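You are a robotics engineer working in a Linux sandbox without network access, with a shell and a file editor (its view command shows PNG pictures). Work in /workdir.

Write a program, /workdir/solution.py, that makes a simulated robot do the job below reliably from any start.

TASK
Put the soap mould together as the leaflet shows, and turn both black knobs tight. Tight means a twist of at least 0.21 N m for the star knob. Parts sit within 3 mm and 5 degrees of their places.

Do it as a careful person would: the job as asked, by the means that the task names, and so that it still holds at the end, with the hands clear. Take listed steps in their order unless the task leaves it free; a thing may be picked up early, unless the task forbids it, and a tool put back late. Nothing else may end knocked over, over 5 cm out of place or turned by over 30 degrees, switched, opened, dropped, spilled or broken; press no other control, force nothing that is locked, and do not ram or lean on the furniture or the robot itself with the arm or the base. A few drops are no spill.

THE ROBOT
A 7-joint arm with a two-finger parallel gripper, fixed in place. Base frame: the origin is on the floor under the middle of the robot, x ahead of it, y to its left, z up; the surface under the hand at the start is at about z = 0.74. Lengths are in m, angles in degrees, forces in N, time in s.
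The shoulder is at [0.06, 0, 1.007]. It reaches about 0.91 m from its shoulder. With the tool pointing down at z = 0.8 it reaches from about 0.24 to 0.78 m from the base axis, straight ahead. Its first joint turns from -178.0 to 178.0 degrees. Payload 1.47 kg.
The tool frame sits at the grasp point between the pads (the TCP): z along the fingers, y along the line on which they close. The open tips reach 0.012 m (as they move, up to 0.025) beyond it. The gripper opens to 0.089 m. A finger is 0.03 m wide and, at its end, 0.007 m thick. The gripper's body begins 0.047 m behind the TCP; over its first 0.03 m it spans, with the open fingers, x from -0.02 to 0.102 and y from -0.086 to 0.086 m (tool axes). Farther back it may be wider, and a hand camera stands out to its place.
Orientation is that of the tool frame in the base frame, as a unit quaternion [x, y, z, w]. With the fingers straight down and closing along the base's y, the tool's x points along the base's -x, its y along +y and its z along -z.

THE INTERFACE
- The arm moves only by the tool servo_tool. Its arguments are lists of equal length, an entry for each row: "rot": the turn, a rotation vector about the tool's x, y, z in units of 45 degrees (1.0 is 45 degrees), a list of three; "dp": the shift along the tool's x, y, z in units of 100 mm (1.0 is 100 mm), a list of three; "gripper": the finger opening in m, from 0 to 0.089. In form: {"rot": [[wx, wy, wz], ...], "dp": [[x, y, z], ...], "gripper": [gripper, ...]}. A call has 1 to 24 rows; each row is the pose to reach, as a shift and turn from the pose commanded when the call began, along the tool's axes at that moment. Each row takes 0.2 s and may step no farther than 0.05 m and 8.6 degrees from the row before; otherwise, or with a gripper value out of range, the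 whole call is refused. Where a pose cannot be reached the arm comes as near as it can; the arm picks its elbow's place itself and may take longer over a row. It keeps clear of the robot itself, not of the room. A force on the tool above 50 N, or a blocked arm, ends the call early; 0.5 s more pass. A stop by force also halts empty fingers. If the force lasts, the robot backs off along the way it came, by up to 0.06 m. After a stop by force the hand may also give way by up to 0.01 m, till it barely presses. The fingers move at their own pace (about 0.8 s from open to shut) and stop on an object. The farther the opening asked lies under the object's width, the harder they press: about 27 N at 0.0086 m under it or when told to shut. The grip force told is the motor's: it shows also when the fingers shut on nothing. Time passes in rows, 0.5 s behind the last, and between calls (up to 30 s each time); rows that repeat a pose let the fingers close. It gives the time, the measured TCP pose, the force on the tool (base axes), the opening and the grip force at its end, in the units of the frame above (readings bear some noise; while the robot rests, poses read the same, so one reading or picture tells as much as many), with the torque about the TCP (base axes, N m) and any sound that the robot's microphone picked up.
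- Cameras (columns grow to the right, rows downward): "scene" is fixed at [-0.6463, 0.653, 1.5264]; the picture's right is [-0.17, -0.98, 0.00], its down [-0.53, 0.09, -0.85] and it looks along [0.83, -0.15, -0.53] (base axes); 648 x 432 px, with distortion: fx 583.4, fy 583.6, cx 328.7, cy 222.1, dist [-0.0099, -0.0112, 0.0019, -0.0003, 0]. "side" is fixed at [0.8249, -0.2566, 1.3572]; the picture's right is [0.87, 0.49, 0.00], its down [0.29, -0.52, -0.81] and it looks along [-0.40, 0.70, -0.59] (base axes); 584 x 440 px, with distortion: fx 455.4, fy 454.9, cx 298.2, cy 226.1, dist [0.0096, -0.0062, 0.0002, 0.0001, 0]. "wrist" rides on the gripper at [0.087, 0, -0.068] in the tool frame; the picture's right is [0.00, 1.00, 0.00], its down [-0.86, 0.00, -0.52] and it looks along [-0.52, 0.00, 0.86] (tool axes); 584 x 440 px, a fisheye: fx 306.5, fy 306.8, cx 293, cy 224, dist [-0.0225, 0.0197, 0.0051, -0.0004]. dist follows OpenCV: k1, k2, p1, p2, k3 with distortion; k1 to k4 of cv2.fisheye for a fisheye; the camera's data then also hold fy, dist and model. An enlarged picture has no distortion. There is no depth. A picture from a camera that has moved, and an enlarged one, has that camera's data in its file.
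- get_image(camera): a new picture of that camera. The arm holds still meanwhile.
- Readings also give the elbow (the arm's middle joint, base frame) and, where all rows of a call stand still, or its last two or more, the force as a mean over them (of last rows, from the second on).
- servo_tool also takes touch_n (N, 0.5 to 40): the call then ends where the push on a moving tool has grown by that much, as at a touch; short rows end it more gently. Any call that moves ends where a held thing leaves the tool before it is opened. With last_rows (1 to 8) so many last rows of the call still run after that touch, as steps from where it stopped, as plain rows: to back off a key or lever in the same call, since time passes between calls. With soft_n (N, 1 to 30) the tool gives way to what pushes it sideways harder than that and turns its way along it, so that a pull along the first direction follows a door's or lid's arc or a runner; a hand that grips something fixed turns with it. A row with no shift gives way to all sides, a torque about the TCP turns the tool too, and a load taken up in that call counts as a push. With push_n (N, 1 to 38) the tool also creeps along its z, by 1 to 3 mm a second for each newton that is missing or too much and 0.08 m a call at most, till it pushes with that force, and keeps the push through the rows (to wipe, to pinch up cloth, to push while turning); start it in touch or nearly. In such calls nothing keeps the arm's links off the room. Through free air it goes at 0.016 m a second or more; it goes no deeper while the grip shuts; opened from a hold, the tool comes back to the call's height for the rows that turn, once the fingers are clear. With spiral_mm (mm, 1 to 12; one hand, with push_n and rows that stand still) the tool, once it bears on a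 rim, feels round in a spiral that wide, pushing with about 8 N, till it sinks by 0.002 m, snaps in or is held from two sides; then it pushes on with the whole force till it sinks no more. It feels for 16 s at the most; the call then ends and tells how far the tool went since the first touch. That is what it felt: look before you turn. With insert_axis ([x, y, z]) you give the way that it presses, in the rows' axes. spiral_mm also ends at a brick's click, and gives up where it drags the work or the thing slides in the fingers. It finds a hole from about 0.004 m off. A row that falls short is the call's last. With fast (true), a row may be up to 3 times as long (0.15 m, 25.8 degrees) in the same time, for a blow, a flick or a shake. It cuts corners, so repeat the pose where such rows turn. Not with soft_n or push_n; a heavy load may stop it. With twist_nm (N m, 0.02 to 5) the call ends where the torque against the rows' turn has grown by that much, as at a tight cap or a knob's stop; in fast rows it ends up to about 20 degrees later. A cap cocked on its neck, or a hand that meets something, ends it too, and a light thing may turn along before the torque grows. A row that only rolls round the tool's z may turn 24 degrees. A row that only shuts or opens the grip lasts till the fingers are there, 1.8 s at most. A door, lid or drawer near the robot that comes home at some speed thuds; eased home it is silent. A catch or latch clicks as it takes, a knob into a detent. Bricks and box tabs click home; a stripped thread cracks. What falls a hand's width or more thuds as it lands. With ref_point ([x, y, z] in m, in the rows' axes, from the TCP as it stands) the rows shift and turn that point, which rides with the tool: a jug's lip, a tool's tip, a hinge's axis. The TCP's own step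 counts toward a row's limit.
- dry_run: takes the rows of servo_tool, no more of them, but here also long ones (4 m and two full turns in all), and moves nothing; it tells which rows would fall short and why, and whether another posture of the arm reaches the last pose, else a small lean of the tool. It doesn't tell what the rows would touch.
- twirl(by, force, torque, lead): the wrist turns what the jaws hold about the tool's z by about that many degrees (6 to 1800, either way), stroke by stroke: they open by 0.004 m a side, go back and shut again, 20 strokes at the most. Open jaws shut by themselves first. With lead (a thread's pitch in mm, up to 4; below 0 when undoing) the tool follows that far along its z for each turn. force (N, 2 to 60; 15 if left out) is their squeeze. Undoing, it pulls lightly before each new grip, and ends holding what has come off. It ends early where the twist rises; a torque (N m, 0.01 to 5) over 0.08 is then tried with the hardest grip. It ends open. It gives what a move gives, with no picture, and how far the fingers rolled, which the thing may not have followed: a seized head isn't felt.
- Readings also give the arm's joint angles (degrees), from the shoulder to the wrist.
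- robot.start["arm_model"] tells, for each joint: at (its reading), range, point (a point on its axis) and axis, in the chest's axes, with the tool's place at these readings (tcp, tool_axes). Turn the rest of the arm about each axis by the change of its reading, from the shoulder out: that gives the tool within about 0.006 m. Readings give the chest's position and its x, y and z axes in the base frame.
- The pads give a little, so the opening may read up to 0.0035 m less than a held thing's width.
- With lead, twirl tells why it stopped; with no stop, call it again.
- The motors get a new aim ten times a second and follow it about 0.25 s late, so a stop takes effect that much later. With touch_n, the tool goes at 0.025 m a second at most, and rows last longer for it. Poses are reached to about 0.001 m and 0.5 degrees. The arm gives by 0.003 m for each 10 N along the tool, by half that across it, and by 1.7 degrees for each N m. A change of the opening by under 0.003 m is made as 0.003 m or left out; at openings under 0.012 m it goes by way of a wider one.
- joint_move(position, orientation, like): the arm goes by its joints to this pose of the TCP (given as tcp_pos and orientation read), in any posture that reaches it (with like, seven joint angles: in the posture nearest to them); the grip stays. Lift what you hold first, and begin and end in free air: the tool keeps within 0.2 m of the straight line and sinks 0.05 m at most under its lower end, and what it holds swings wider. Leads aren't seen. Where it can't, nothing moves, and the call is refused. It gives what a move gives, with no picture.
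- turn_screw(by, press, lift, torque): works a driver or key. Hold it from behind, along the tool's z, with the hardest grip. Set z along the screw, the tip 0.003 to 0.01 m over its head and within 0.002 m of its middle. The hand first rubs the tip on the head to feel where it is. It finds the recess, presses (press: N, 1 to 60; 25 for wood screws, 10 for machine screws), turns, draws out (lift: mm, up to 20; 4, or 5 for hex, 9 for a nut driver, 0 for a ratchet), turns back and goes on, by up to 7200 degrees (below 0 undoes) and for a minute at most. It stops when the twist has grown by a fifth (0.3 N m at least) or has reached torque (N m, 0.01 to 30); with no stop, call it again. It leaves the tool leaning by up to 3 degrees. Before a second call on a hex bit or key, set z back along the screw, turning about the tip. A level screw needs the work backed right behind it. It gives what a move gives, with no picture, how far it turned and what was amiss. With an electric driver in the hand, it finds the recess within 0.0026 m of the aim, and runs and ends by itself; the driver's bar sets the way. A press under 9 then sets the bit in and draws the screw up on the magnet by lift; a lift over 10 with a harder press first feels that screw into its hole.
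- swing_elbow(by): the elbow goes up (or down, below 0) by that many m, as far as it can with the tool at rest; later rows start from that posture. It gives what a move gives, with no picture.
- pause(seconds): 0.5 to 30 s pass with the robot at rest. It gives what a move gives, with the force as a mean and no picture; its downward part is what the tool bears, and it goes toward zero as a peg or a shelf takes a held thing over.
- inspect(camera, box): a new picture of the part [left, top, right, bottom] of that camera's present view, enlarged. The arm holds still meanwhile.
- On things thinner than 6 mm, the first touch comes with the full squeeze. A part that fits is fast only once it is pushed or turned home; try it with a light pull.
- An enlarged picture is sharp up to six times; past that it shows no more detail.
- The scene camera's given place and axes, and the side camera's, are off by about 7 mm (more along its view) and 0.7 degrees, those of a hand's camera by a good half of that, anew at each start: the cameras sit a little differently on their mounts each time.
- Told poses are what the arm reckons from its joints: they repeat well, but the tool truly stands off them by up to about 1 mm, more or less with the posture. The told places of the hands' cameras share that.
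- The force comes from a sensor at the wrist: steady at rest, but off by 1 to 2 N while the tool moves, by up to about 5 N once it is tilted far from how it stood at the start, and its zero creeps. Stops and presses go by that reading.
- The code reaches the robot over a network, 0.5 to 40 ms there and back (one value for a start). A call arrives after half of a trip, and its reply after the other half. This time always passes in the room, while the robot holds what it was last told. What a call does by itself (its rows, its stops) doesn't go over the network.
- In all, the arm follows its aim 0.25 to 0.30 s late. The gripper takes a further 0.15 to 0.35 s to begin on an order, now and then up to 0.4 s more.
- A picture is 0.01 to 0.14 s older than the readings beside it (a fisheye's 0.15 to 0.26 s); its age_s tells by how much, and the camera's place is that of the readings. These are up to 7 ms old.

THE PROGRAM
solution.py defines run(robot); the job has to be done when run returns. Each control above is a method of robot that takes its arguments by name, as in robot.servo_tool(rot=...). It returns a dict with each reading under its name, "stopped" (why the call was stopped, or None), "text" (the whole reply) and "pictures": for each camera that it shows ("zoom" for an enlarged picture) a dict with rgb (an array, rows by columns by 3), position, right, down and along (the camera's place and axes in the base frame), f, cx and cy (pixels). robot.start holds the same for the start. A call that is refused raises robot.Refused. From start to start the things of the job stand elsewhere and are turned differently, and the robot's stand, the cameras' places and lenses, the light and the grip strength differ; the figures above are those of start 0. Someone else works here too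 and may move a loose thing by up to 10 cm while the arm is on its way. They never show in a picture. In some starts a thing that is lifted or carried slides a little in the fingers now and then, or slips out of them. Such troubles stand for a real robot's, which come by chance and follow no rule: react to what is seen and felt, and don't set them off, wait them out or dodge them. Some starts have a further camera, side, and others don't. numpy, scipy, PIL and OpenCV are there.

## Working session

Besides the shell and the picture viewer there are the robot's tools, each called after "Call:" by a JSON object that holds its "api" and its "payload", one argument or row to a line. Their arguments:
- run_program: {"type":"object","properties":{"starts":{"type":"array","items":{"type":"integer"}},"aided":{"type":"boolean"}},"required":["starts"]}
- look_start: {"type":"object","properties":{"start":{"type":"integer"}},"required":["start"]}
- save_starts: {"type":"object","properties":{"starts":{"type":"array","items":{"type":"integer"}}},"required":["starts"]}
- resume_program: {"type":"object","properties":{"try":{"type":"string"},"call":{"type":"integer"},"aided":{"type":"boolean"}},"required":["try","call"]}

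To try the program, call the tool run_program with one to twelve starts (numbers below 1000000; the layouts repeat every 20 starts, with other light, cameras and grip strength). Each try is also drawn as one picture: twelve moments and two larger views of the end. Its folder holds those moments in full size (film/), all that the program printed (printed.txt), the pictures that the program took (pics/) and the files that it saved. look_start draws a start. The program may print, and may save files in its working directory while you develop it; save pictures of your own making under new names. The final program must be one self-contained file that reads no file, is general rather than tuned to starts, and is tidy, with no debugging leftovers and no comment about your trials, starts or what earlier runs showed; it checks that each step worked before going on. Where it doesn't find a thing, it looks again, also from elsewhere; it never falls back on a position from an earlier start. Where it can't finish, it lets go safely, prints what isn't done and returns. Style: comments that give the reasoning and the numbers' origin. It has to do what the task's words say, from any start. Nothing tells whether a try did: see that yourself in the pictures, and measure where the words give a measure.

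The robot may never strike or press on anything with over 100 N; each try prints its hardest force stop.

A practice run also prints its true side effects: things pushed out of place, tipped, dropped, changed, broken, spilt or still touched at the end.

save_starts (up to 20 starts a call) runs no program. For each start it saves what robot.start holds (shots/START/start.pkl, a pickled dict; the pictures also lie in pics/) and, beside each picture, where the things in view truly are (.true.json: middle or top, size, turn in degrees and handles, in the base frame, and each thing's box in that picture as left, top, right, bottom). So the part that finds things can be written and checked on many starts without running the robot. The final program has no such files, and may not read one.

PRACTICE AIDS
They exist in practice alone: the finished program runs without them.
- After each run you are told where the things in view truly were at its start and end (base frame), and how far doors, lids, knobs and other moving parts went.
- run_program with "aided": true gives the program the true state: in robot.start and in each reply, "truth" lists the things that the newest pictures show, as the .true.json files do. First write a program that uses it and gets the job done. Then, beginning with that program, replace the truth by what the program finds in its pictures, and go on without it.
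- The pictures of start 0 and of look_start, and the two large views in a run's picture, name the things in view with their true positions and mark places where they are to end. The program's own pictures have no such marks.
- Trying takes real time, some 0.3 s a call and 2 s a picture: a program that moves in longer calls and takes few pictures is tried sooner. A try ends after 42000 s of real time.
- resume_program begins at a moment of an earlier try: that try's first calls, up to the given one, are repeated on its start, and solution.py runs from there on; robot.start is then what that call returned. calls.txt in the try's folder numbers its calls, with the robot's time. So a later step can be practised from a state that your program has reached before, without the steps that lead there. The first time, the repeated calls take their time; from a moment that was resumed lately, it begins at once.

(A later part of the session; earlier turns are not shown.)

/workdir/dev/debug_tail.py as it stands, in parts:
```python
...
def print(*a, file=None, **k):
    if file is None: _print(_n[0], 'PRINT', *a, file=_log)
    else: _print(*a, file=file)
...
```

```bash
cd /workdir && sed -n 1180,1560p solution.py
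```

```text
def righting_stages(kind):
    """How a fallen part is stood up: for each stage its grips, and the hand's pitch as it sets the part down.

    A board is carried to where the hand has room, swung onto its end, and from there, now that the fingers
    can get at its faces, swung upright. Each swing runs from one side of the vertical to the other,
    which keeps the wrist well over the table. Opening pads draw a board on its end toward the hand,
    so that swing stops 0.7 degrees short. A knob is carried likewise and swung as far as the camera
    clears the table, by 82 degrees: from 73 on it falls onto its side. The last stage only keeps room.
    """
    if kind is KNOB:
        return [[(grip, 0) for grip in boss_grips(-15, 0)]] + 2 * [[(grip, -26) for grip in boss_grips(0.5, 56)]]
    upper = 0.3 * kind.length / MM
    upside_down = [FLIP @ grip for grip in side_grips(kind, -upper, 16, 45)]
    return [[(grip, 0) for corner in (-7, 35) for grip in edge_grips(kind, corner, 0)],
            [(grip, -44.3) for grip in edge_grips(kind, -59, 45) + upside_down],
            [(grip, pitch) for offset, pitch in ((-upper, 45), (upper, -30))
             for grip in side_grips(kind, offset, 16, pitch)],
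            [(grip, None) for grip in fitting_grips(kind)]]


def grip_width(kind, grip):
    if kind is KNOB and grip[2, 2] > 0:
        return BOSS_WIDTH
    return kind.height if abs(grip[2, 1]) > 0.7 else kind.width


def edge_points(things):
    return np.vstack([apply(place, shape.rows[::2, 0]) for shape, place in things])


def pose_cost(tool, hand, obstacles):
    """How awkward a pose of the hand is, counted in degrees of wrist turn."""
    out = outward(wrist(tool))
    pointing_out = tool[:3, 2] @ out
    camera_too_low = apply(tool, (0.105, 0, -0.047))[2] < TABLE + 0.03
    # The leaflet stands behind the work, as high as a leaning wrist.
    wrist_too_far = pointing_out < -0.2 and (wrist(tool) - SHOULDER_AT) @ out > 0.56
    if lean(tool) > 63 or camera_too_low or wrist_too_far or not reachable(tool):
        return np.inf
    # Fingers that point far outward straighten the wrist, which then flails.
    cost = 20 * lean(tool) + abs(wrist_turn(tool)) + 2000 * max(0.0, pointing_out - 0.4)
    if hand.touches(tool, obstacles, 0.015):
        cost += CLASH if hand.touches(tool, obstacles, MM) else 20 * max(0.0, lean(tool) - 25)
    return cost


# ---------------------------------------------------------------- the job

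KNOB_TORQUE = 0.32  # N m: half as much again as the 0.21 asked for
KNOB_LEAD = 1.25    # mm a turn, as for the studs' M8
ATTEMPTS = 10       # for each part


class Job:
    def __init__(self, robot):
        self.robot, self.arm = robot, Arm(robot)
        self.mould = Mould(self.arm)
        self.finder = Finder(self.arm, self.mould)
        self.tight = set()
        self.failed_grips = []
        self.taken_at = self.taken_by = None  # the tool's pose at the last pick: in the room, and on the part

    # ------------------------------------------------------------ taking a part

    def way_round(self, step, grip):
        """The step's seat, turned whichever way suits the arm with this grip."""
        seats = [step.seat @ turn("z", spin) for spin in range(0, 360, step.kind.symmetry)]
        goals = [self.mould.place @ seat @ grip for seat in seats]
        return seats[np.argmin([1000 * (not reachable(goal)) + abs(wrist_turn(goal)) for goal in goals])]

    def grip_costs(self, kind, place, grips, obstacles):
        """What speaks against each grip on a part that rests there; one that has failed is avoided."""
        hands = {width: hand_shape(width + 0.012, whole=True) for width in (kind.width, kind.height, BOSS_WIDTH)}
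        return np.array([pose_cost(place @ grip, hands[grip_width(kind, grip)], obstacles)
                         + 3 * abs(grip[0, 3]) / MM * (kind is BAR)
                         + 500 * sum(near(place @ grip, failed, 0.012, 20) for failed in self.failed_grips)
                         for grip in grips])

    def choose_grip(self, step, place):
        """The handiest grip that reaches both the part and its seat."""
        grips = fitting_grips(step.kind)
        costs = self.grip_costs(step.kind, place, grips, edge_points(self.mould.scenery()))
        goals = [self.mould.place @ self.way_round(step, grip) @ grip for grip in grips]
        costs += [abs(wrist_turn(goal)) if reachable(goal) else np.inf for goal in goals]
        if np.isinf(costs.min()):
            raise GiveUp(f"the {step.kind.name} is out of reach")
        return grips[np.argmin(costs)]

    def take(self, kind, place, slack, grip):
        """Grip a part and lift it a little; returns the grip as it came out."""
        arm, width = self.arm, grip_width(kind, grip)
        arm.asked = width + 0.024
        arm.travel(place @ grip @ shift(z=-0.06))
        # The part may be moved while the arm is on its way, so it is looked at twice from close by.
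        for _ in range(2):
            found = arm.measure(arm.look(), kind, place, slack, self.mould.scenery())
            if found.share < LIKELY or not near(found.place, place, 0.02, 15) or self.mould.holds(kind, found.place):
                raise Retry("it is no longer where it was")
            place = found.place
            arm.asked = width + 0.012
            arm.move(place @ grip @ shift(z=-0.04), 0.012, rest=2)
        if not arm.move(place @ grip, 4 * MM, touch_n=5) and gap(arm.tool, place @ grip)[0] > 2 * MM:
            grip = self.shallow_grip(kind, place, slack, grip)
        arm.set_opening(0)
        if abs(arm.opening - width) > 1.2 * MM + 0.07 * width:
            self.failed_grips.append(place @ grip)
            raise Retry("the fingers did not shut on it")
        arm.held_width, self.taken_at, self.taken_by = arm.opening, arm.aim, grip
        # No part weighs much over 1 N.
        if not arm.move(shift(z=0.025) @ arm.aim, 5 * MM, rest=2, touch_n=7):
            raise Retry("it is caught on something")
        return self.held(kind, grip, arm.look())

    def shallow_grip(self, kind, place, slack, grip):
        """Something beside a part holds the fingers up; returns the grip that is left, if it will do.

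        A knob is taken by its top 8 mm, or by as little as 3 mm once other grips have failed there too.
        """
        arm = self.arm
        failures = sum(near(place @ grip, failed, 0.02, 181) for failed in self.failed_grips)
        depth = kind.height / 2 - apply(inverse(place) @ arm.tool, (0, 0, tip_reach(arm.opening)))[2]
        if kind is KNOB and tilt(place) < 90 and depth > max(8 - 2 * failures, 3) * MM:
            # The tips come forward by about 1.5 mm as they shut.
            arm.move(shift(z=1.5 * MM) @ arm.tool, rest=1)
            return inverse(place) @ arm.tool
        self.failed_grips.append(place @ grip)
        if kind is not KNOB and grip_width(kind, grip) > 0.02:
            self.drag_clear(kind, place, slack)
        raise Retry("the hand met something beside it")

    def held(self, kind, grip, picture):
        """The grip as it is now: the part may have slid down or turned between the pads since it was `grip`.

        A board is seen edge on, so fits that built on each other would creep: the one that starts from
        the grip as it was taken is preferred. Where white on white shows too few edges, `grip` stands.
        """
        axes, scenery = np.abs(grip[:3, :3]), self.mould.scenery()
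        slack = np.r_[axes @ (0.7 if kind is KNOB else 2.5, 0.7, 4), axes @ (0.3, 3, 0.5)]
        found = self.arm.measure(picture, kind, picture.tool @ inverse(self.taken_by), slack, scenery)
        if not near(grip, self.taken_by, 2 * MM, 1.5):
            slid = self.arm.measure(picture, kind, picture.tool @ inverse(grip), slack, scenery)
            found = slid if slid.share > found.share + 0.02 else found
        seen = inverse(found.place) @ picture.tool
        return seen if found.share > (0.75 if near(seen, grip, 2 * MM, 1.5) else 0.5) else grip

    # ------------------------------------------------------------ parts that lie badly

    def drag(self, top, way, distance):
        """Put the shut fingertips on a point of a part's top with about 5 N, and slide it along."""
        arm = self.arm
        # The hand's narrow back faces what the part is drawn away from, if the wrist turns that far.
        yaw = np.degrees(np.arctan2(way[1], way[0]))
        tools = [hand_at(top, yaw + spin, pitch) @ shift(z=-tip_reach(0)) for pitch in (0, 20) for spin in (0, 180)]
        for tool in list(filter(reachable, tools))[:1]:
            arm.asked = 0.0
            arm.travel(shift(z=0.04) @ tool)
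            arm.move(shift(z=-4 * MM) @ tool, 3 * MM, loaded=True, touch_n=3)
            arm.move(shift(z=-2 * MM) @ arm.tool, loaded=True)
            arm.move(pose(distance * way) @ arm.aim, 3 * MM, loaded=True, touch_n=8)
            arm.move(shift(z=0.03) @ arm.tool)

    def drag_clear(self, kind, place, slack):
        """A finger stands on something beside a low part: slide the part 15 mm away from that."""
        arm = self.arm
        blocked, before = arm.aim, arm.torque
        arm.move(blocked @ shift(z=2.5 * MM), rest=2, loaded=True)
        # Held up at the finger on its +y side, the tool is twisted about its -x.
        away = np.copysign(1, (arm.torque - before) @ blocked[:3, 0]) * unit(blocked[:3, 1] * (1, 1, 0))
        arm.move(blocked @ shift(z=-0.04), rest=2)
        found = arm.measure(arm.look(), kind, place, slack, self.mould.scenery())
        if found.share > LIKELY and near(found.place, place, 5 * MM, 180):
            self.drag(place[:3, 3] + kind.size.min() / 2 * UP, away, 0.015)

    def drag_apart(self, kind, place, obstacles):
        """Slide a part that lies flat on the ground 30 mm the way that leaves the least within a finger's width."""
        if place[2, 3] > TABLE + PLATE_TOP + kind.width:
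            raise GiveUp(f"the fingers cannot get at a fallen {kind.name}")
        outline = edge_points([(kind.shape, place)])

        def crowding(way):
            return np.exp(-cdist((outline + 0.03 * way)[:, :2], obstacles[:, :2]) / 0.015).sum()

        way = min((turn("z", angle)[:3, 0] for angle in range(0, 360, 30)), key=crowding)
        self.drag(place[:3, 3] + kind.size.min() / 2 * UP, way, 0.03)

    def roll_up(self, place):
        """Roll a tipped knob toward its boss by its highest lobes, which sink by some 6 mm as they go over."""
        axis = place[:3, 2]
        top = place[:3, 3] + 15 * MM * unit(UP - axis[2] * axis) + 8 * MM * axis
        # Its height is known to some 8 mm only; the touch finds it.
        self.drag(top - 8 * MM * UP, -unit(axis * (1, 1, 0)) - 0.5 * axis[2] * UP, 0.017)

    def set_down(self, kind, grip, target):
        """Put the held part down by touch, on a tray or the table; returns where it came to rest."""
        arm = self.arm
        arm.travel(shift(z=0.035) @ target @ grip)
        grip = self.held(kind, grip, arm.look())
        arm.move(shift(z=0.022) @ target @ grip, rest=1)
        if arm.move(shift(z=-TRAY_FLOOR - 7 * MM) @ target @ grip, 1.5 * MM, loaded=True, touch_n=3):
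            raise Retry("nothing was felt under it")
        place = arm.tool @ inverse(grip)
        arm.release(0.012)
        arm.move(arm.aim @ shift(z=-0.05), 0.01)
        return place

    def stand_up(self, kind, place):
        """Stand a fallen part up, beginning at the last stage that the hand has room for; returns its pose."""
        survey, stages = Survey(self.finder, kind, place), righting_stages(kind)
        obstacles = edge_points(survey.things)

        def costs(moves, at):
            return self.grip_costs(kind, at, [grip for grip, _ in moves], obstacles)

        possible = [stage for stage in range(len(stages) - 1) if costs(stages[stage], place).min() < CLASH]
        if not possible:
            self.drag_apart(kind, place, obstacles)
            raise Retry("it lay too close to other parts")
        for stage in range(possible[-1], len(stages) - 1):
            grip, pitch = move = stages[stage][np.argmin(costs(stages[stage], place))]
            rest = kind.resting(hand_at((0, 0, 0), 0, pitch) @ inverse(grip), TABLE + TRAY_FLOOR)
            # A spot has to suit this grip and the next. Flat, the board may lie on clips or a rim.
            options = [(costs([move], at)[0] + costs(stages[stage + 1], at).min()
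                        + 3000 * (1 - bare) + 500 * gap(at, place)[0], at)
                       for at, bare in survey.places(kind, rest, 0.999 if stage else 0.7)]
            cost, target = min(options, key=lambda option: option[0], default=(np.inf, None))
            if cost > CLASH:
                raise GiveUp(f"there is no room to stand a fallen {kind.name} up")
            place = self.set_down(kind, self.take(kind, place, FALLEN, grip), target)
        return place

    # ------------------------------------------------------------ putting it in

    def hover(self, step, seat, grip):
        """Line the held part up just over the mould, by pictures that show both; returns its grip."""
        arm, mould, enough = self.arm, self.mould, LIKELY
        for _ in range(6):
            picture = arm.look()
            grip = self.held(step.kind, grip, picture)
            if not mould.track(picture, [(step.kind.shape, picture.tool @ inverse(grip))], enough):
                mould.seek()
                enough = FAINT
                arm.travel(raised(mould.place @ seat @ grip))
                continue
            goal = shift(z=step.entry + 6 * MM) @ mould.place @ seat @ grip
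            if near(picture.tool, goal, 3 * MM, 1.5):
                arm.move(shift(z=-3 * MM) @ goal, rest=1)
                return grip
            if not arm.move(goal, 0.012, rest=2, touch_n=7) and arm.reply["stopped"]:
                raise Retry("something lies in its way")
        raise Retry("it could not be lined up")

    def lower(self, goal, leeway):
        """Lower the held part to the goal, wiggling it where it catches. True if it got there.

        Its height in the fingers is known to about 2 mm; once wiggled, it may stay short by `leeway`.
        """
        arm = self.arm
        stride = np.clip((arm.aim[2, 3] - goal[2, 3]) / 6, 1.5 * MM, 2.7 * MM)
        for press, force in ((0, 5), (2.5 * MM, 8), (5 * MM, 12)):
            if press:
                arm.wiggle(press)
            arm.move(shift(z=-3 * MM) @ goal, stride, loaded=True, touch_n=force)
            if arm.tool[2, 3] - goal[2, 3] < (leeway if press else 2 * MM):
                return True
        return False

    def insert(self, step, grip):
        arm, mould = self.arm, self.mould
        seat, thread = self.way_round(step, grip), THREAD if step.kind is KNOB else 0
        arm.travel(raised(mould.place @ seat @ grip))
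        for _ in range(3):
            grip = self.hover(step, seat, grip)
            goal = mould.place @ seat @ grip
            if step.kind is END and abs(grip[0, 3] - self.taken_by[0, 3]) > 3.5 * MM:
                raise Retry("it has slid too far for the finger to pass between post and side board")
            if self.lower(shift(z=thread) @ goal, min((step.entry - thread) / 2, 8 * MM)):
                arm.release(0.01 if step.kind is KNOB else 5 * MM)
                return
            arm.move(shift(z=step.entry + 0.012) @ goal, 6 * MM, rest=2)
        raise Retry("it would not go in")

    def tighten(self, step):
        """Take the knob afresh, upright and centred on its stud, and screw it down till the torque is felt."""
        arm = self.arm
        tips = apply(self.mould.place @ step.seat, (0, 0, THREAD - 5 * MM))
        if np.linalg.norm(arm.tool[:3, 3] - tips) > 0.04:
            arm.asked = KNOB.width + 0.01
            arm.travel(hand_at(tips + 0.05 * UP, azimuth(tips)))
        arm.move(hand_at(tips, heading(arm.tool)) @ shift(z=-tip_reach(KNOB.width)), 3 * MM, touch_n=5)
        # Six turns bring it home, and a call makes about three. The torque reading scatters by
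        # 0.1 N m, so it has to be reached in two calls running.
        reached = 0
        for _ in range(7):
            arm.read(self.robot.twirl(by=1800, force=20, torque=KNOB_TORQUE, lead=KNOB_LEAD))
            arm.aim, arm.asked = arm.tool, arm.opening
            stop = arm.reply["stopped"]
            if stop and "torque asked for" not in stop:
                break
            reached = reached + 1 if stop else 0
            if reached == 2:
                self.tight.add(step)
                return
        raise Retry("it did not come tight")

    def attempt(self, step, lost_at):
        arm, kind = self.arm, step.kind
        place, slack = self.finder.search(kind, lost_at)
        if kind in BOARDS and tilt(place) > 50:
            place = self.stand_up(kind, place)
        if kind is KNOB and tilt(place) > 25:
            self.roll_up(self.stand_up(kind, place) if tilt(place) > 120 else place)
            raise Retry("it had to be rolled over")
        # A knob may be on its stud already, from an attempt that did not get it tight.
        x, y, z = (inverse(self.mould.place @ step.seat) @ place)[:3, 3]
        if not (kind is KNOB and np.hypot(x, y) < 3 * MM and z < THREAD + 3 * MM):
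            self.insert(step, self.take(kind, place, slack, self.choose_grip(step, place)))
        if kind is KNOB:
            self.tighten(step)
        arm.move(shift(z=0.045) @ arm.aim, 8 * MM)
        arm.asked = 0.06
        arm.move(shift(z=0.04) @ arm.aim, rest=2)
        self.mould.check([other for other in self.mould.parts if other.kind is kind and other is not step] + [step])
        if not self.is_done(step):
            raise Retry("it does not sit in its place")

    def withdraw(self):
        """Set what is still held back where it came from, open a little and draw the fingers off."""
        arm = self.arm
        if arm.held_width:
            with suppress(Retry):
                if not near(arm.aim, self.taken_at, 0.03, 5):
                    arm.travel(shift(z=0.045) @ self.taken_at)
                self.lower(self.taken_at, 0.015)
        if arm.asked == 0:
            arm.release()
        arm.move(within_reach(arm.aim @ shift(z=-0.04)), 8 * MM, rest=2)

    def is_done(self, step):
        return step in self.mould.parts and (step.kind is not KNOB or step in self.tight)

    def left_to_do(self):
        return [step for step in STEPS if not self.is_done(step)]

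    def assemble(self):
        arm, mould = self.arm, self.mould
        arm.raise_elbow()
        for _ in range(3):
            mould.seek()
            if mould.calibrate_camera():
                break
        else:
            raise GiveUp("the views of the plate do not agree")
        failures, lost_at = Counter(), {}
        while self.left_to_do():
            step = self.left_to_do()[0]
            if failures[step] == ATTEMPTS:
                raise GiveUp(f"the {step.kind.name} failed {ATTEMPTS} times")
            try:
                self.attempt(step, lost_at.get(step.kind))
            except (Retry, self.robot.Refused) as trouble:
                print(f"Trouble with the {step.kind.name}: {trouble}.")
                failures[step] += 1
                lost_at[step.kind] = np.r_[arm.tool[:2, 3], TABLE + PLATE_TOP]
                self.withdraw()
                # Trouble near the mould may have knocked one of the last parts out of its seat.
                if np.linalg.norm(lost_at[step.kind] - mould.place[:3, 3]) < 0.22:
                    mould.check([other for other in STEPS if other in mould.parts][-2:])


def run(robot):
    job = Job(robot)
    try:
        job.assemble()
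        print("The mould is together and both knobs are tight.")
    except (GiveUp, Retry, robot.Refused) as reason:
        with suppress(robot.Refused):
            job.withdraw()
            job.arm.move(raised(job.arm.aim))
        print(f"Stopped, as {reason}. Not done: " + ", ".join(step.kind.name for step in job.left_to_do()) + ".")
```

```bash
cd /workdir && sed -n 205,250p runs/029_start53/calls.txt | cut -c1-200; sed -n 295,315p runs/029_start53/calls.txt; ls runs/029_start53/pics | tail -50; for s in 50 51 52 54 55 56 57 58 59; do echo $s $(grep twirl runs/029_start$s/calls.txt | awk '{print $2}'); done
```

```text
205 336.1 s servo_tool
206 336.1 s get_image
207 336.2 s inspect
208 339.9 s servo_tool
209 339.9 s get_image
210 340.0 s inspect
211 343.9 s servo_tool
212 343.9 s get_image
213 343.9 s inspect
214 344.9 s servo_tool
215 346.6 s servo_tool
216 350.1 s servo_tool
217 351.6 s servo_tool
218 352.3 s servo_tool
219 353.6 s servo_tool
220 354.3 s servo_tool
221 417.9 s twirl
222 483.3 s twirl
223 543.4 s twirl
224 605.5 s twirl
225 675.2 s twirl
226 740.9 s twirl
227 809.0 s twirl
228 811.1 s servo_tool
229 811.1 s get_image
230 814.2 s servo_tool
231 814.9 s servo_tool
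232 818.4 s joint_move
233 818.4 s get_image
234 818.9 s inspect
235 824.3 s servo_tool
236 824.3 s get_image
237 824.4 s inspect
238 827.9 s servo_tool
239 827.9 s get_image
240 827.9 s inspect
241 831.5 s servo_tool
242 833.8 s servo_tool
243 860.8 s twirl
244 874.9 s twirl
245 876.6 s servo_tool
246 878.1 s servo_tool
247 878.1 s get_image
248 879.0 s inspect
249 882.5 s servo_tool
250 882.5 s get_image
295 959.6 s get_image
296 959.6 s inspect
297 963.6 s servo_tool
298 963.6 s get_image
299 963.6 s inspect
300 964.6 s servo_tool
301 966.6 s servo_tool
302 967.3 s servo_tool
303 968.8 s servo_tool
304 969.6 s servo_tool
305 1035.7 s twirl
306 1099.8 s twirl
307 1136.8 s twirl
308 1148.8 s twirl
309 1150.5 s servo_tool
310 1152.0 s servo_tool
311 1152.0 s get_image
312 1152.1 s inspect
313 1152.2 s inspect
311_zoom.json
311_zoom.png
313_wrist.json
313_wrist.png
314_zoom.json
314_zoom.png
315_zoom.json
315_zoom.png
316_zoom.json
316_zoom.png
317_zoom.json
317_zoom.png
319_wrist.json
319_wrist.png
320_zoom.json
320_zoom.png
322_wrist.json
322_wrist.png
323_zoom.json
323_zoom.png
325_wrist.json
325_wrist.png
326_zoom.json
326_zoom.png
328_wrist.json
328_wrist.png
329_zoom.json
329_zoom.png
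331_wrist.json
331_wrist.png
332_zoom.json
332_zoom.png
337_wrist.json
337_wrist.png
338_zoom.json
338_zoom.png
341_wrist.json
341_wrist.png
342_zoom.json
342_zoom.png
344_wrist.json
344_wrist.png
345_zoom.json
345_zoom.png
359_wrist.json
359_wrist.png
360_zoom.json
360_zoom.png
361_zoom.json
361_zoom.png
50 410.6 473.7 509.5 522.3 637.3 702.4 752.6 765.1
51 504.4 569.7 595.7 610.1 722.1 787.1 822.0 834.6
52 413.6 477.4 511.7 524.5 639.1 702.4 738.2 750.5
54 412.3 478.6 504.4 517.3 628.0 692.5 727.5 740.0
55 657.4 722.3 758.6 771.0 882.1 945.9 983.0 995.8
56 412.6 475.6 511.4 525.2 636.3 700.5 734.4 747.2
57 403.3 467.8 502.8 516.4 628.6 690.2 745.4 757.8
58 405.6 470.2 506.3 519.9 632.9 696.9 732.9 745.8
59 409.9 470.1 539.7 552.5 682.2 747.5 774.8 787.5
```

View /workdir/runs/029_start53/film.png

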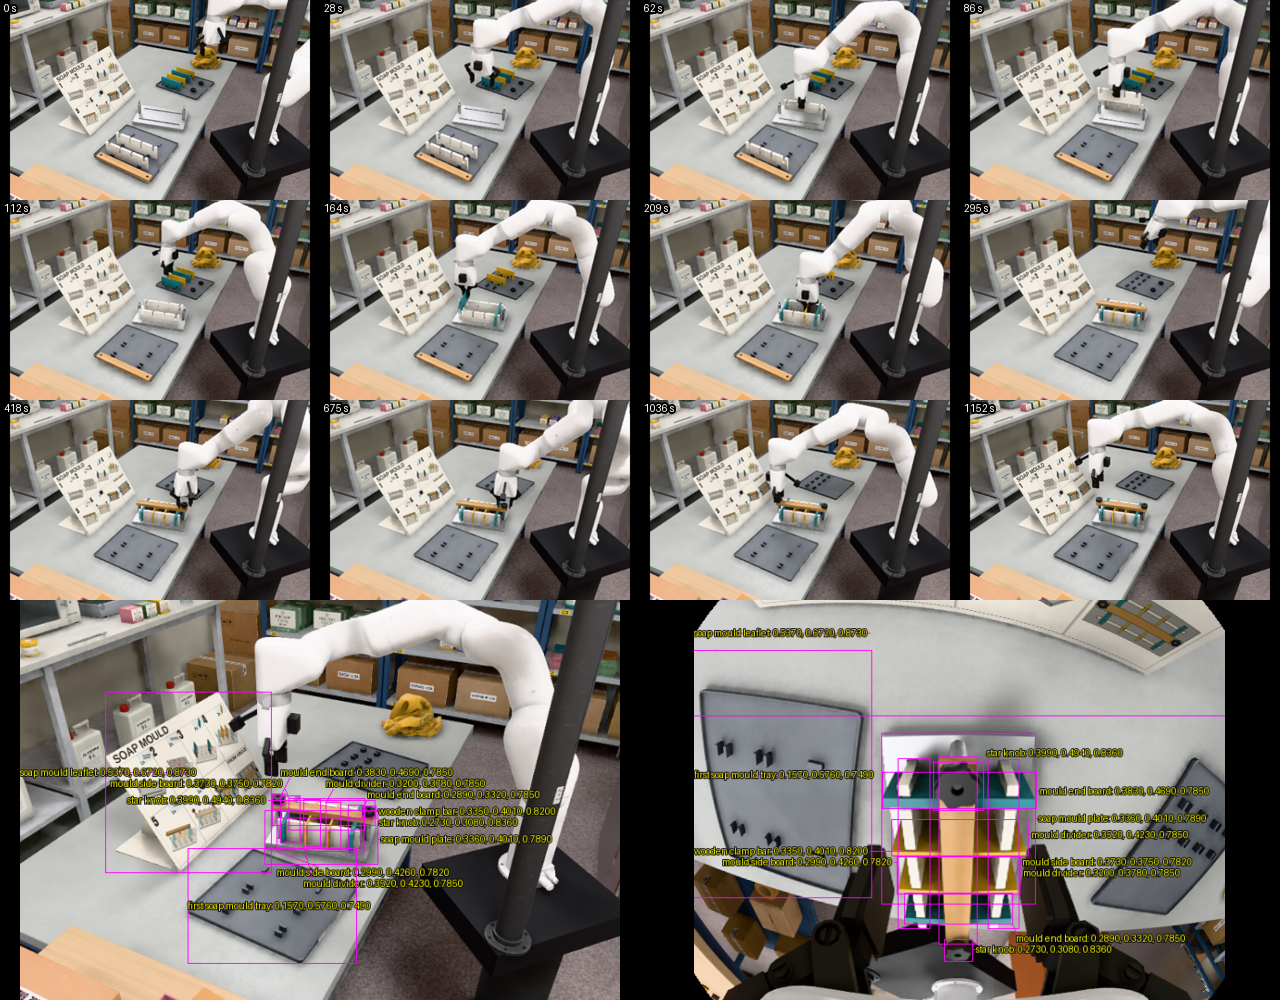

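```bash
cd /workdir && cat > dev/probe53.py <<'EOF'
import numpy as np
def run(robot):
    print({k: robot.start[k] for k in robot.start if k not in ("pictures", "arm_model", "text")})
    for i in range(7):
        r = robot.twirl(by=1800, force=20, torque=0.32, lead=1.25)
        print(i, r["text"].replace("\n", " | ")[:900])
        robot.inspect(camera="wrist", box=[193, 230, 393, 430])
EOF
cp dev/probe53.py solution.py
```

```text
(no output)
```

Call:
{"api": "resume_program", "payload": {
  "try": "029_start53",
  "call": 220
}}

```text
start 53: the program ran to its end; ended at 807 s after 14 calls; force stops 0; side effects: none; picture: runs/030_start53/film.png
truly, at the start (base frame, m): soap mould plate middle [0.336, 0.401, 0.789], turned -124.0 degrees; mould side board middle [0.108, 0.633, 0.775], turned 41.0 degrees; mould end board middle [0.608, 0.241, 0.772], turned 36.0 degrees; mould divider middle [0.641, 0.195, 0.772], turned 36.0 degrees; mould side board middle [0.154, 0.58, 0.775], turned 41.0 degrees; mould end board middle [0.673, 0.15, 0.772], turned 36.0 degrees; mould divider middle [0.706, 0.104, 0.772], turned 36.0 degrees; wooden clamp bar middle [0.069, 0.656, 0.759], turned 40.0 degrees; star knob middle [0.523, 0.137, 0.754], turned -54.0 degrees; star knob middle [0.581, 0.055, 0.754], turned -54.0 degrees; second soap mould tray middle [0.617, 0.142, 0.749], turned -54.0 degrees
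truly, at the end (base frame, m): soap mould plate middle [0.336, 0.401, 0.789], turned -124.0 degrees; mould side board middle [0.299, 0.426, 0.782], turned 56.0 degrees; mould end board middle [0.289, 0.332, 0.785], turned -34.0 degrees; mould divider middle [0.32, 0.378, 0.785], turned -34.0 degrees; mould side board middle [0.373, 0.375, 0.782], turned 56.0 degrees; mould end board middle [0.382, 0.469, 0.785], turned -34.0 degrees; mould divider middle [0.352, 0.423, 0.785], turned -34.0 degrees; wooden clamp bar middle [0.335, 0.401, 0.82], turned 56.0 degrees; star knob middle [0.273, 0.309, 0.837], turned -167.0 degrees; star knob middle [0.651, 0.06, 0.754], turned -55.0 degrees; first soap mould tray middle [0.157, 0.576, 0.749], turned -49.0 degrees; second soap mould tray middle [0.617, 0.143, 0.749], turned -54.0 degrees; soap mould leaflet middle [0.537, 0.672, 0.873], turned -45.0 degrees
01, -0.0, 1.007] | chest axes: [[1.0, 0.0, 0.0], [0.0, 1.0, 0.0], [0.0, 0.0, 1.0]] | fingers rolled: 370.0 | strokes: 6
2 clock: 543.7 | tcp_pos: [0.2732, 0.3082, 0.8594] | orientation: [0.498, 0.867, 0.008, -0.008] | wrist_force: [0.2, 0.1, 0.0] | mean force: [0.09, 0.27, 0.08] | ft_torque: [-0.01, 0.03, -0.02] | gripper_width: 0.0467 | grasp_force: 0.0 | joint angles: [161.2, 29.0, -107.1, 144.0, 37.9, 51.1, -94.0] | elbow: [-0.0452, 0.089, 1.2711] | chest position: [0.0001, -0.0, 1.007] | chest axes: [[1.0, 0.0, 0.0], [0.0, 1.0, 0.0], [0.0, 0.0, 1.0]] | fingers rolled: 280.0 | strokes: 5
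3 clock: 605.8 | tcp_pos: [0.2728, 0.3084, 0.8577] | orientation: [0.349, 0.937, 0.011, -0.005] | wrist_force: [0.3, 0.1, -0.1] | mean force: [0.47, 0.33, -0.03] | ft_torque: [-0.02, 0.05, 0.0] | gripper_width: 0.0456 | grasp_force: 0.0 | joint angles: [162.6, 27.4, -107.9, 144.6, 36.5, 49.5, -111.8] | elbow: [-0.04, 0.0841, 1.2749] | chest position: [0.0001, -0.0, 1.007] | chest axes: [[1.0, 0.0, 0.0], [0.0, 1.0, 0.0], [0.0, 0.0, 1.0]] | fingers rolled: 270.0 | strokes: 6
4 clock: 674.0 | tcp_pos: [0.2732, 0.3081, 0.8587] | orientation: [0.266, 0.964, 0.012, -0.003] | wrist_force: [0.4, 0.2, 0.2] | mean force: [0.31, 0.38, 0.03] | ft_torque: [-0.03, 0.06, 0.0] | gripper_width: 0.0467 | grasp_force: 0.2 | joint angles: [168.7, 21.7, -113.6, 145.4, 29.1, 46.3, -116.2] | elbow: [-0.0181, 0.065, 1.287] | chest position: [0.0001, -0.0, 1.007] | chest axes: [[1.0, 0.0, 0.0], [0.0, 1.0, 0.0], [0.0, 0.0, 1.0]] | fingers rolled: 230.0 | strokes: 7
5 clock: 739.0 | tcp_pos: [0.2734, 0.3078, 0.8571] | orientation: [0.437, 0.899, 0.013, -0.004] | wrist_force: [0.2, 0.3, 0.4] | mean force: [0.45, 0.2, 0.2] | ft_torque: [-0.04, 0.03, 0.0] | gripper_width: 0.0467 | grasp_force: 0.1 | joint angles: [161.3, 29.6, -106.9, 144.6, 38.9, 50.4, -102.7] | elbow: [-0.0479, 0.09, 1.2689] | chest position: [0.0001, -0.0, 1.007] | chest axes: [[1.0, 0.0, 0.0], [0.0, 1.0, 0.0], [0.0, 0.0, 1.0]] | fingers rolled: 320.0 | strokes: 6
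6 clock: 807.1 | tcp_pos: [0.2732, 0.308, 0.8571] | orientation: [0.281, 0.96, 0.012, 0.0] | wrist_force: [0.3, 0.1, -0.1] | mean force: [0.34, 0.11, -0.07] | ft_torque: [0.0, 0.06, -0.01] | gripper_width: 0.0467 | grasp_force: 0.0 | joint angles: [168.7, 21.6, -113.3, 145.6, 28.9, 45.8, -114.2] | elbow: [-0.017, 0.0649, 1.2869] | chest position: [0.0001, -0.0, 1.007] | chest axes: [[1.0, 0.0, 0.0], [0.0, 1.0, 0.0], [0.0, 0.0, 1.0]] | fingers rolled: 220.0 | strokes: 7
```

```bash
cd /workdir && cp bak/solution_v6_final.py solution.py && cat runs/030_start53/printed.txt | cut -c1-900; ls runs | grep -E "^02[0-8]" | head -40; grep -h twirl runs/024_start*/log.txt 2>/dev/null | head -20 | cut -c1-400
```

```text
{'stopped': None, 'clock': 354.3, 'tcp_pos': [0.2727, 0.3089, 0.8629], 'orientation': [0.885, 0.466, -0.002, -0.001], 'wrist_force': [0.3, 0.0, 0.2], 'ft_torque': [0.0, 0.04, -0.01], 'gripper_width': 0.042, 'grasp_force': 0.1, 'joint angles': [160.6, 29.7, -106.6, 143.0, 36.9, 52.8, -28.4], 'elbow': [-0.0479, 0.091, 1.269], "joints allow a turn about the tool's z of": [0.0, -160.0], 'chest position': [0.0001, -0.0, 1.007], 'chest axes': [[1.0, 0.0, 0.0], [0.0, 1.0, 0.0], [0.0, 0.0, 1.0]]}
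0 clock: 417.9 | tcp_pos: [0.2733, 0.3087, 0.8614] | orientation: [0.078, 0.997, 0.0, -0.006] | wrist_force: [0.4, 0.0, 0.4] | mean force: [0.58, 0.24, 0.08] | ft_torque: [0.0, 0.04, -0.01] | gripper_width: 0.0479 | grasp_force: 0.0 | joint angles: [176.4, 15.7, -121.3, 144.4, 19.5, 46.0, -130.9] | elbow: [0.0101, 0.0481, 1.2962] | chest position: [0.0001, -0.0, 1.007] | chest axes: [[1.0, 0.0, 0.0], [0.0, 1.0, 0.0], [0.0, 0.0, 1.0]] | fingers rolled: 244.0 | strokes: 5
1 clock: 483.6 | tcp_pos: [0.2731, 0.3085, 0.8603] | orientation: [0.639, 0.769, 0.002, -0.007] | wrist_force: [0.3, 0.2, 0.0] | mean force: [0.28, 0.33, -0.06] | ft_torque: [-0.04, 0.04, -0.01] | gripper_width: 0.0476 | grasp_force: 0.0 | joint angles: [160.9, 28.9, -106.8, 143.6, 37.3, 51.6, -74.0] | elbow: [-0.0451, 0.0901, 1.2708] | chest position: [0.0001, -0.0, 1.007] | chest axes: [[1.0, 0.0, 0.0], [0.0, 1.0, 0.0], [0.0, 0.0, 1.0]] | fingers rolled: 370.0 | strokes: 6
2 clock: 543.7 | tcp_pos: [0.2732, 0.3082, 0.8594] | orientation: [0.498, 0.867, 0.008, -0.008] | wrist_force: [0.2, 0.1, 0.0] | mean force: [0.09, 0.27, 0.08] | ft_torque: [-0.01, 0.03, -0.02] | gripper_width: 0.0467 | grasp_force: 0.0 | joint angles: [161.2, 29.0, -107.1, 144.0, 37.9, 51.1, -94.0] | elbow: [-0.0452, 0.089, 1.2711] | chest position: [0.0001, -0.0, 1.007] | chest axes: [[1.0, 0.0, 0.0], [0.0, 1.0, 0.0], [0.0, 0.0, 1.0]] | fingers rolled: 280.0 | strokes: 5
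3 clock: 605.8 | tcp_pos: [0.2728, 0.3084, 0.8577] | orientation: [0.349, 0.937, 0.011, -0.005] | wrist_force: [0.3, 0.1, -0.1] | mean force: [0.47, 0.33, -0.03] | ft_torque: [-0.02, 0.05, 0.0] | gripper_width: 0.0456 | grasp_force: 0.0 | joint angles: [162.6, 27.4, -107.9, 144.6, 36.5, 49.5, -111.8] | elbow: [-0.04, 0.0841, 1.2749] | chest position: [0.0001, -0.0, 1.007] | chest axes: [[1.0, 0.0, 0.0], [0.0, 1.0, 0.0], [0.0, 0.0, 1.0]] | fingers rolled: 270.0 | strokes: 6
4 clock: 674.0 | tcp_pos: [0.2732, 0.3081, 0.8587] | orientation: [0.266, 0.964, 0.012, -0.003] | wrist_force: [0.4, 0.2, 0.2] | mean force: [0.31, 0.38, 0.03] | ft_torque: [-0.03, 0.06, 0.0] | gripper_width: 0.0467 | grasp_force: 0.2 | joint angles: [168.7, 21.7, -113.6, 145.4, 29.1, 46.3, -116.2] | elbow: [-0.0181, 0.065, 1.287] | chest position: [0.0001, -0.0, 1.007] | chest axes: [[1.0, 0.0, 0.0], [0.0, 1.0, 0.0], [0.0, 0.0, 1.0]] | fingers rolled: 230.0 | strokes: 7
5 clock: 739.0 | tcp_pos: [0.2734, 0.3078, 0.8571] | orientation: [0.437, 0.899, 0.013, -0.004] | wrist_force: [0.2, 0.3, 0.4] | mean force: [0.45, 0.2, 0.2] | ft_torque: [-0.04, 0.03, 0.0] | gripper_width: 0.0467 | grasp_force: 0.1 | joint angles: [161.3, 29.6, -106.9, 144.6, 38.9, 50.4, -102.7] | elbow: [-0.0479, 0.09, 1.2689] | chest position: [0.0001, -0.0, 1.007] | chest axes: [[1.0, 0.0, 0.0], [0.0, 1.0, 0.0], [0.0, 0.0, 1.0]] | fingers rolled: 320.0 | strokes: 6
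6 clock: 807.1 | tcp_pos: [0.2732, 0.308, 0.8571] | orientation: [0.281, 0.96, 0.012, 0.0] | wrist_force: [0.3, 0.1, -0.1] | mean force: [0.34, 0.11, -0.07] | ft_torque: [0.0, 0.06, -0.01] | gripper_width: 0.0467 | grasp_force: 0.0 | joint angles: [168.7, 21.6, -113.3, 145.6, 28.9, 45.8, -114.2] | elbow: [-0.017, 0.0649, 1.2869] | chest position: [0.0001, -0.0, 1.007] | chest axes: [[1.0, 0.0, 0.0], [0.0, 1.0, 0.0], [0.0, 0.0, 1.0]] | fingers rolled: 220.0 | strokes: 7
020_start14
020_start15
020_start16
020_start17
020_start2
020_start4
020_start6
020_start7
020_start8
020_start9
021_start10
021_start14
021_start16
021_start17
021_start18
021_start19
021_start2
021_start6
021_start7
021_start8
022_start10
023_start10
024_start10
025_start40
025_start41
025_start42
025_start43
025_start44
025_start45
025_start46
025_start47
025_start48
025_start49
026_start20
026_start22
026_start23
026_start24
026_start27
026_start28
026_start29
```

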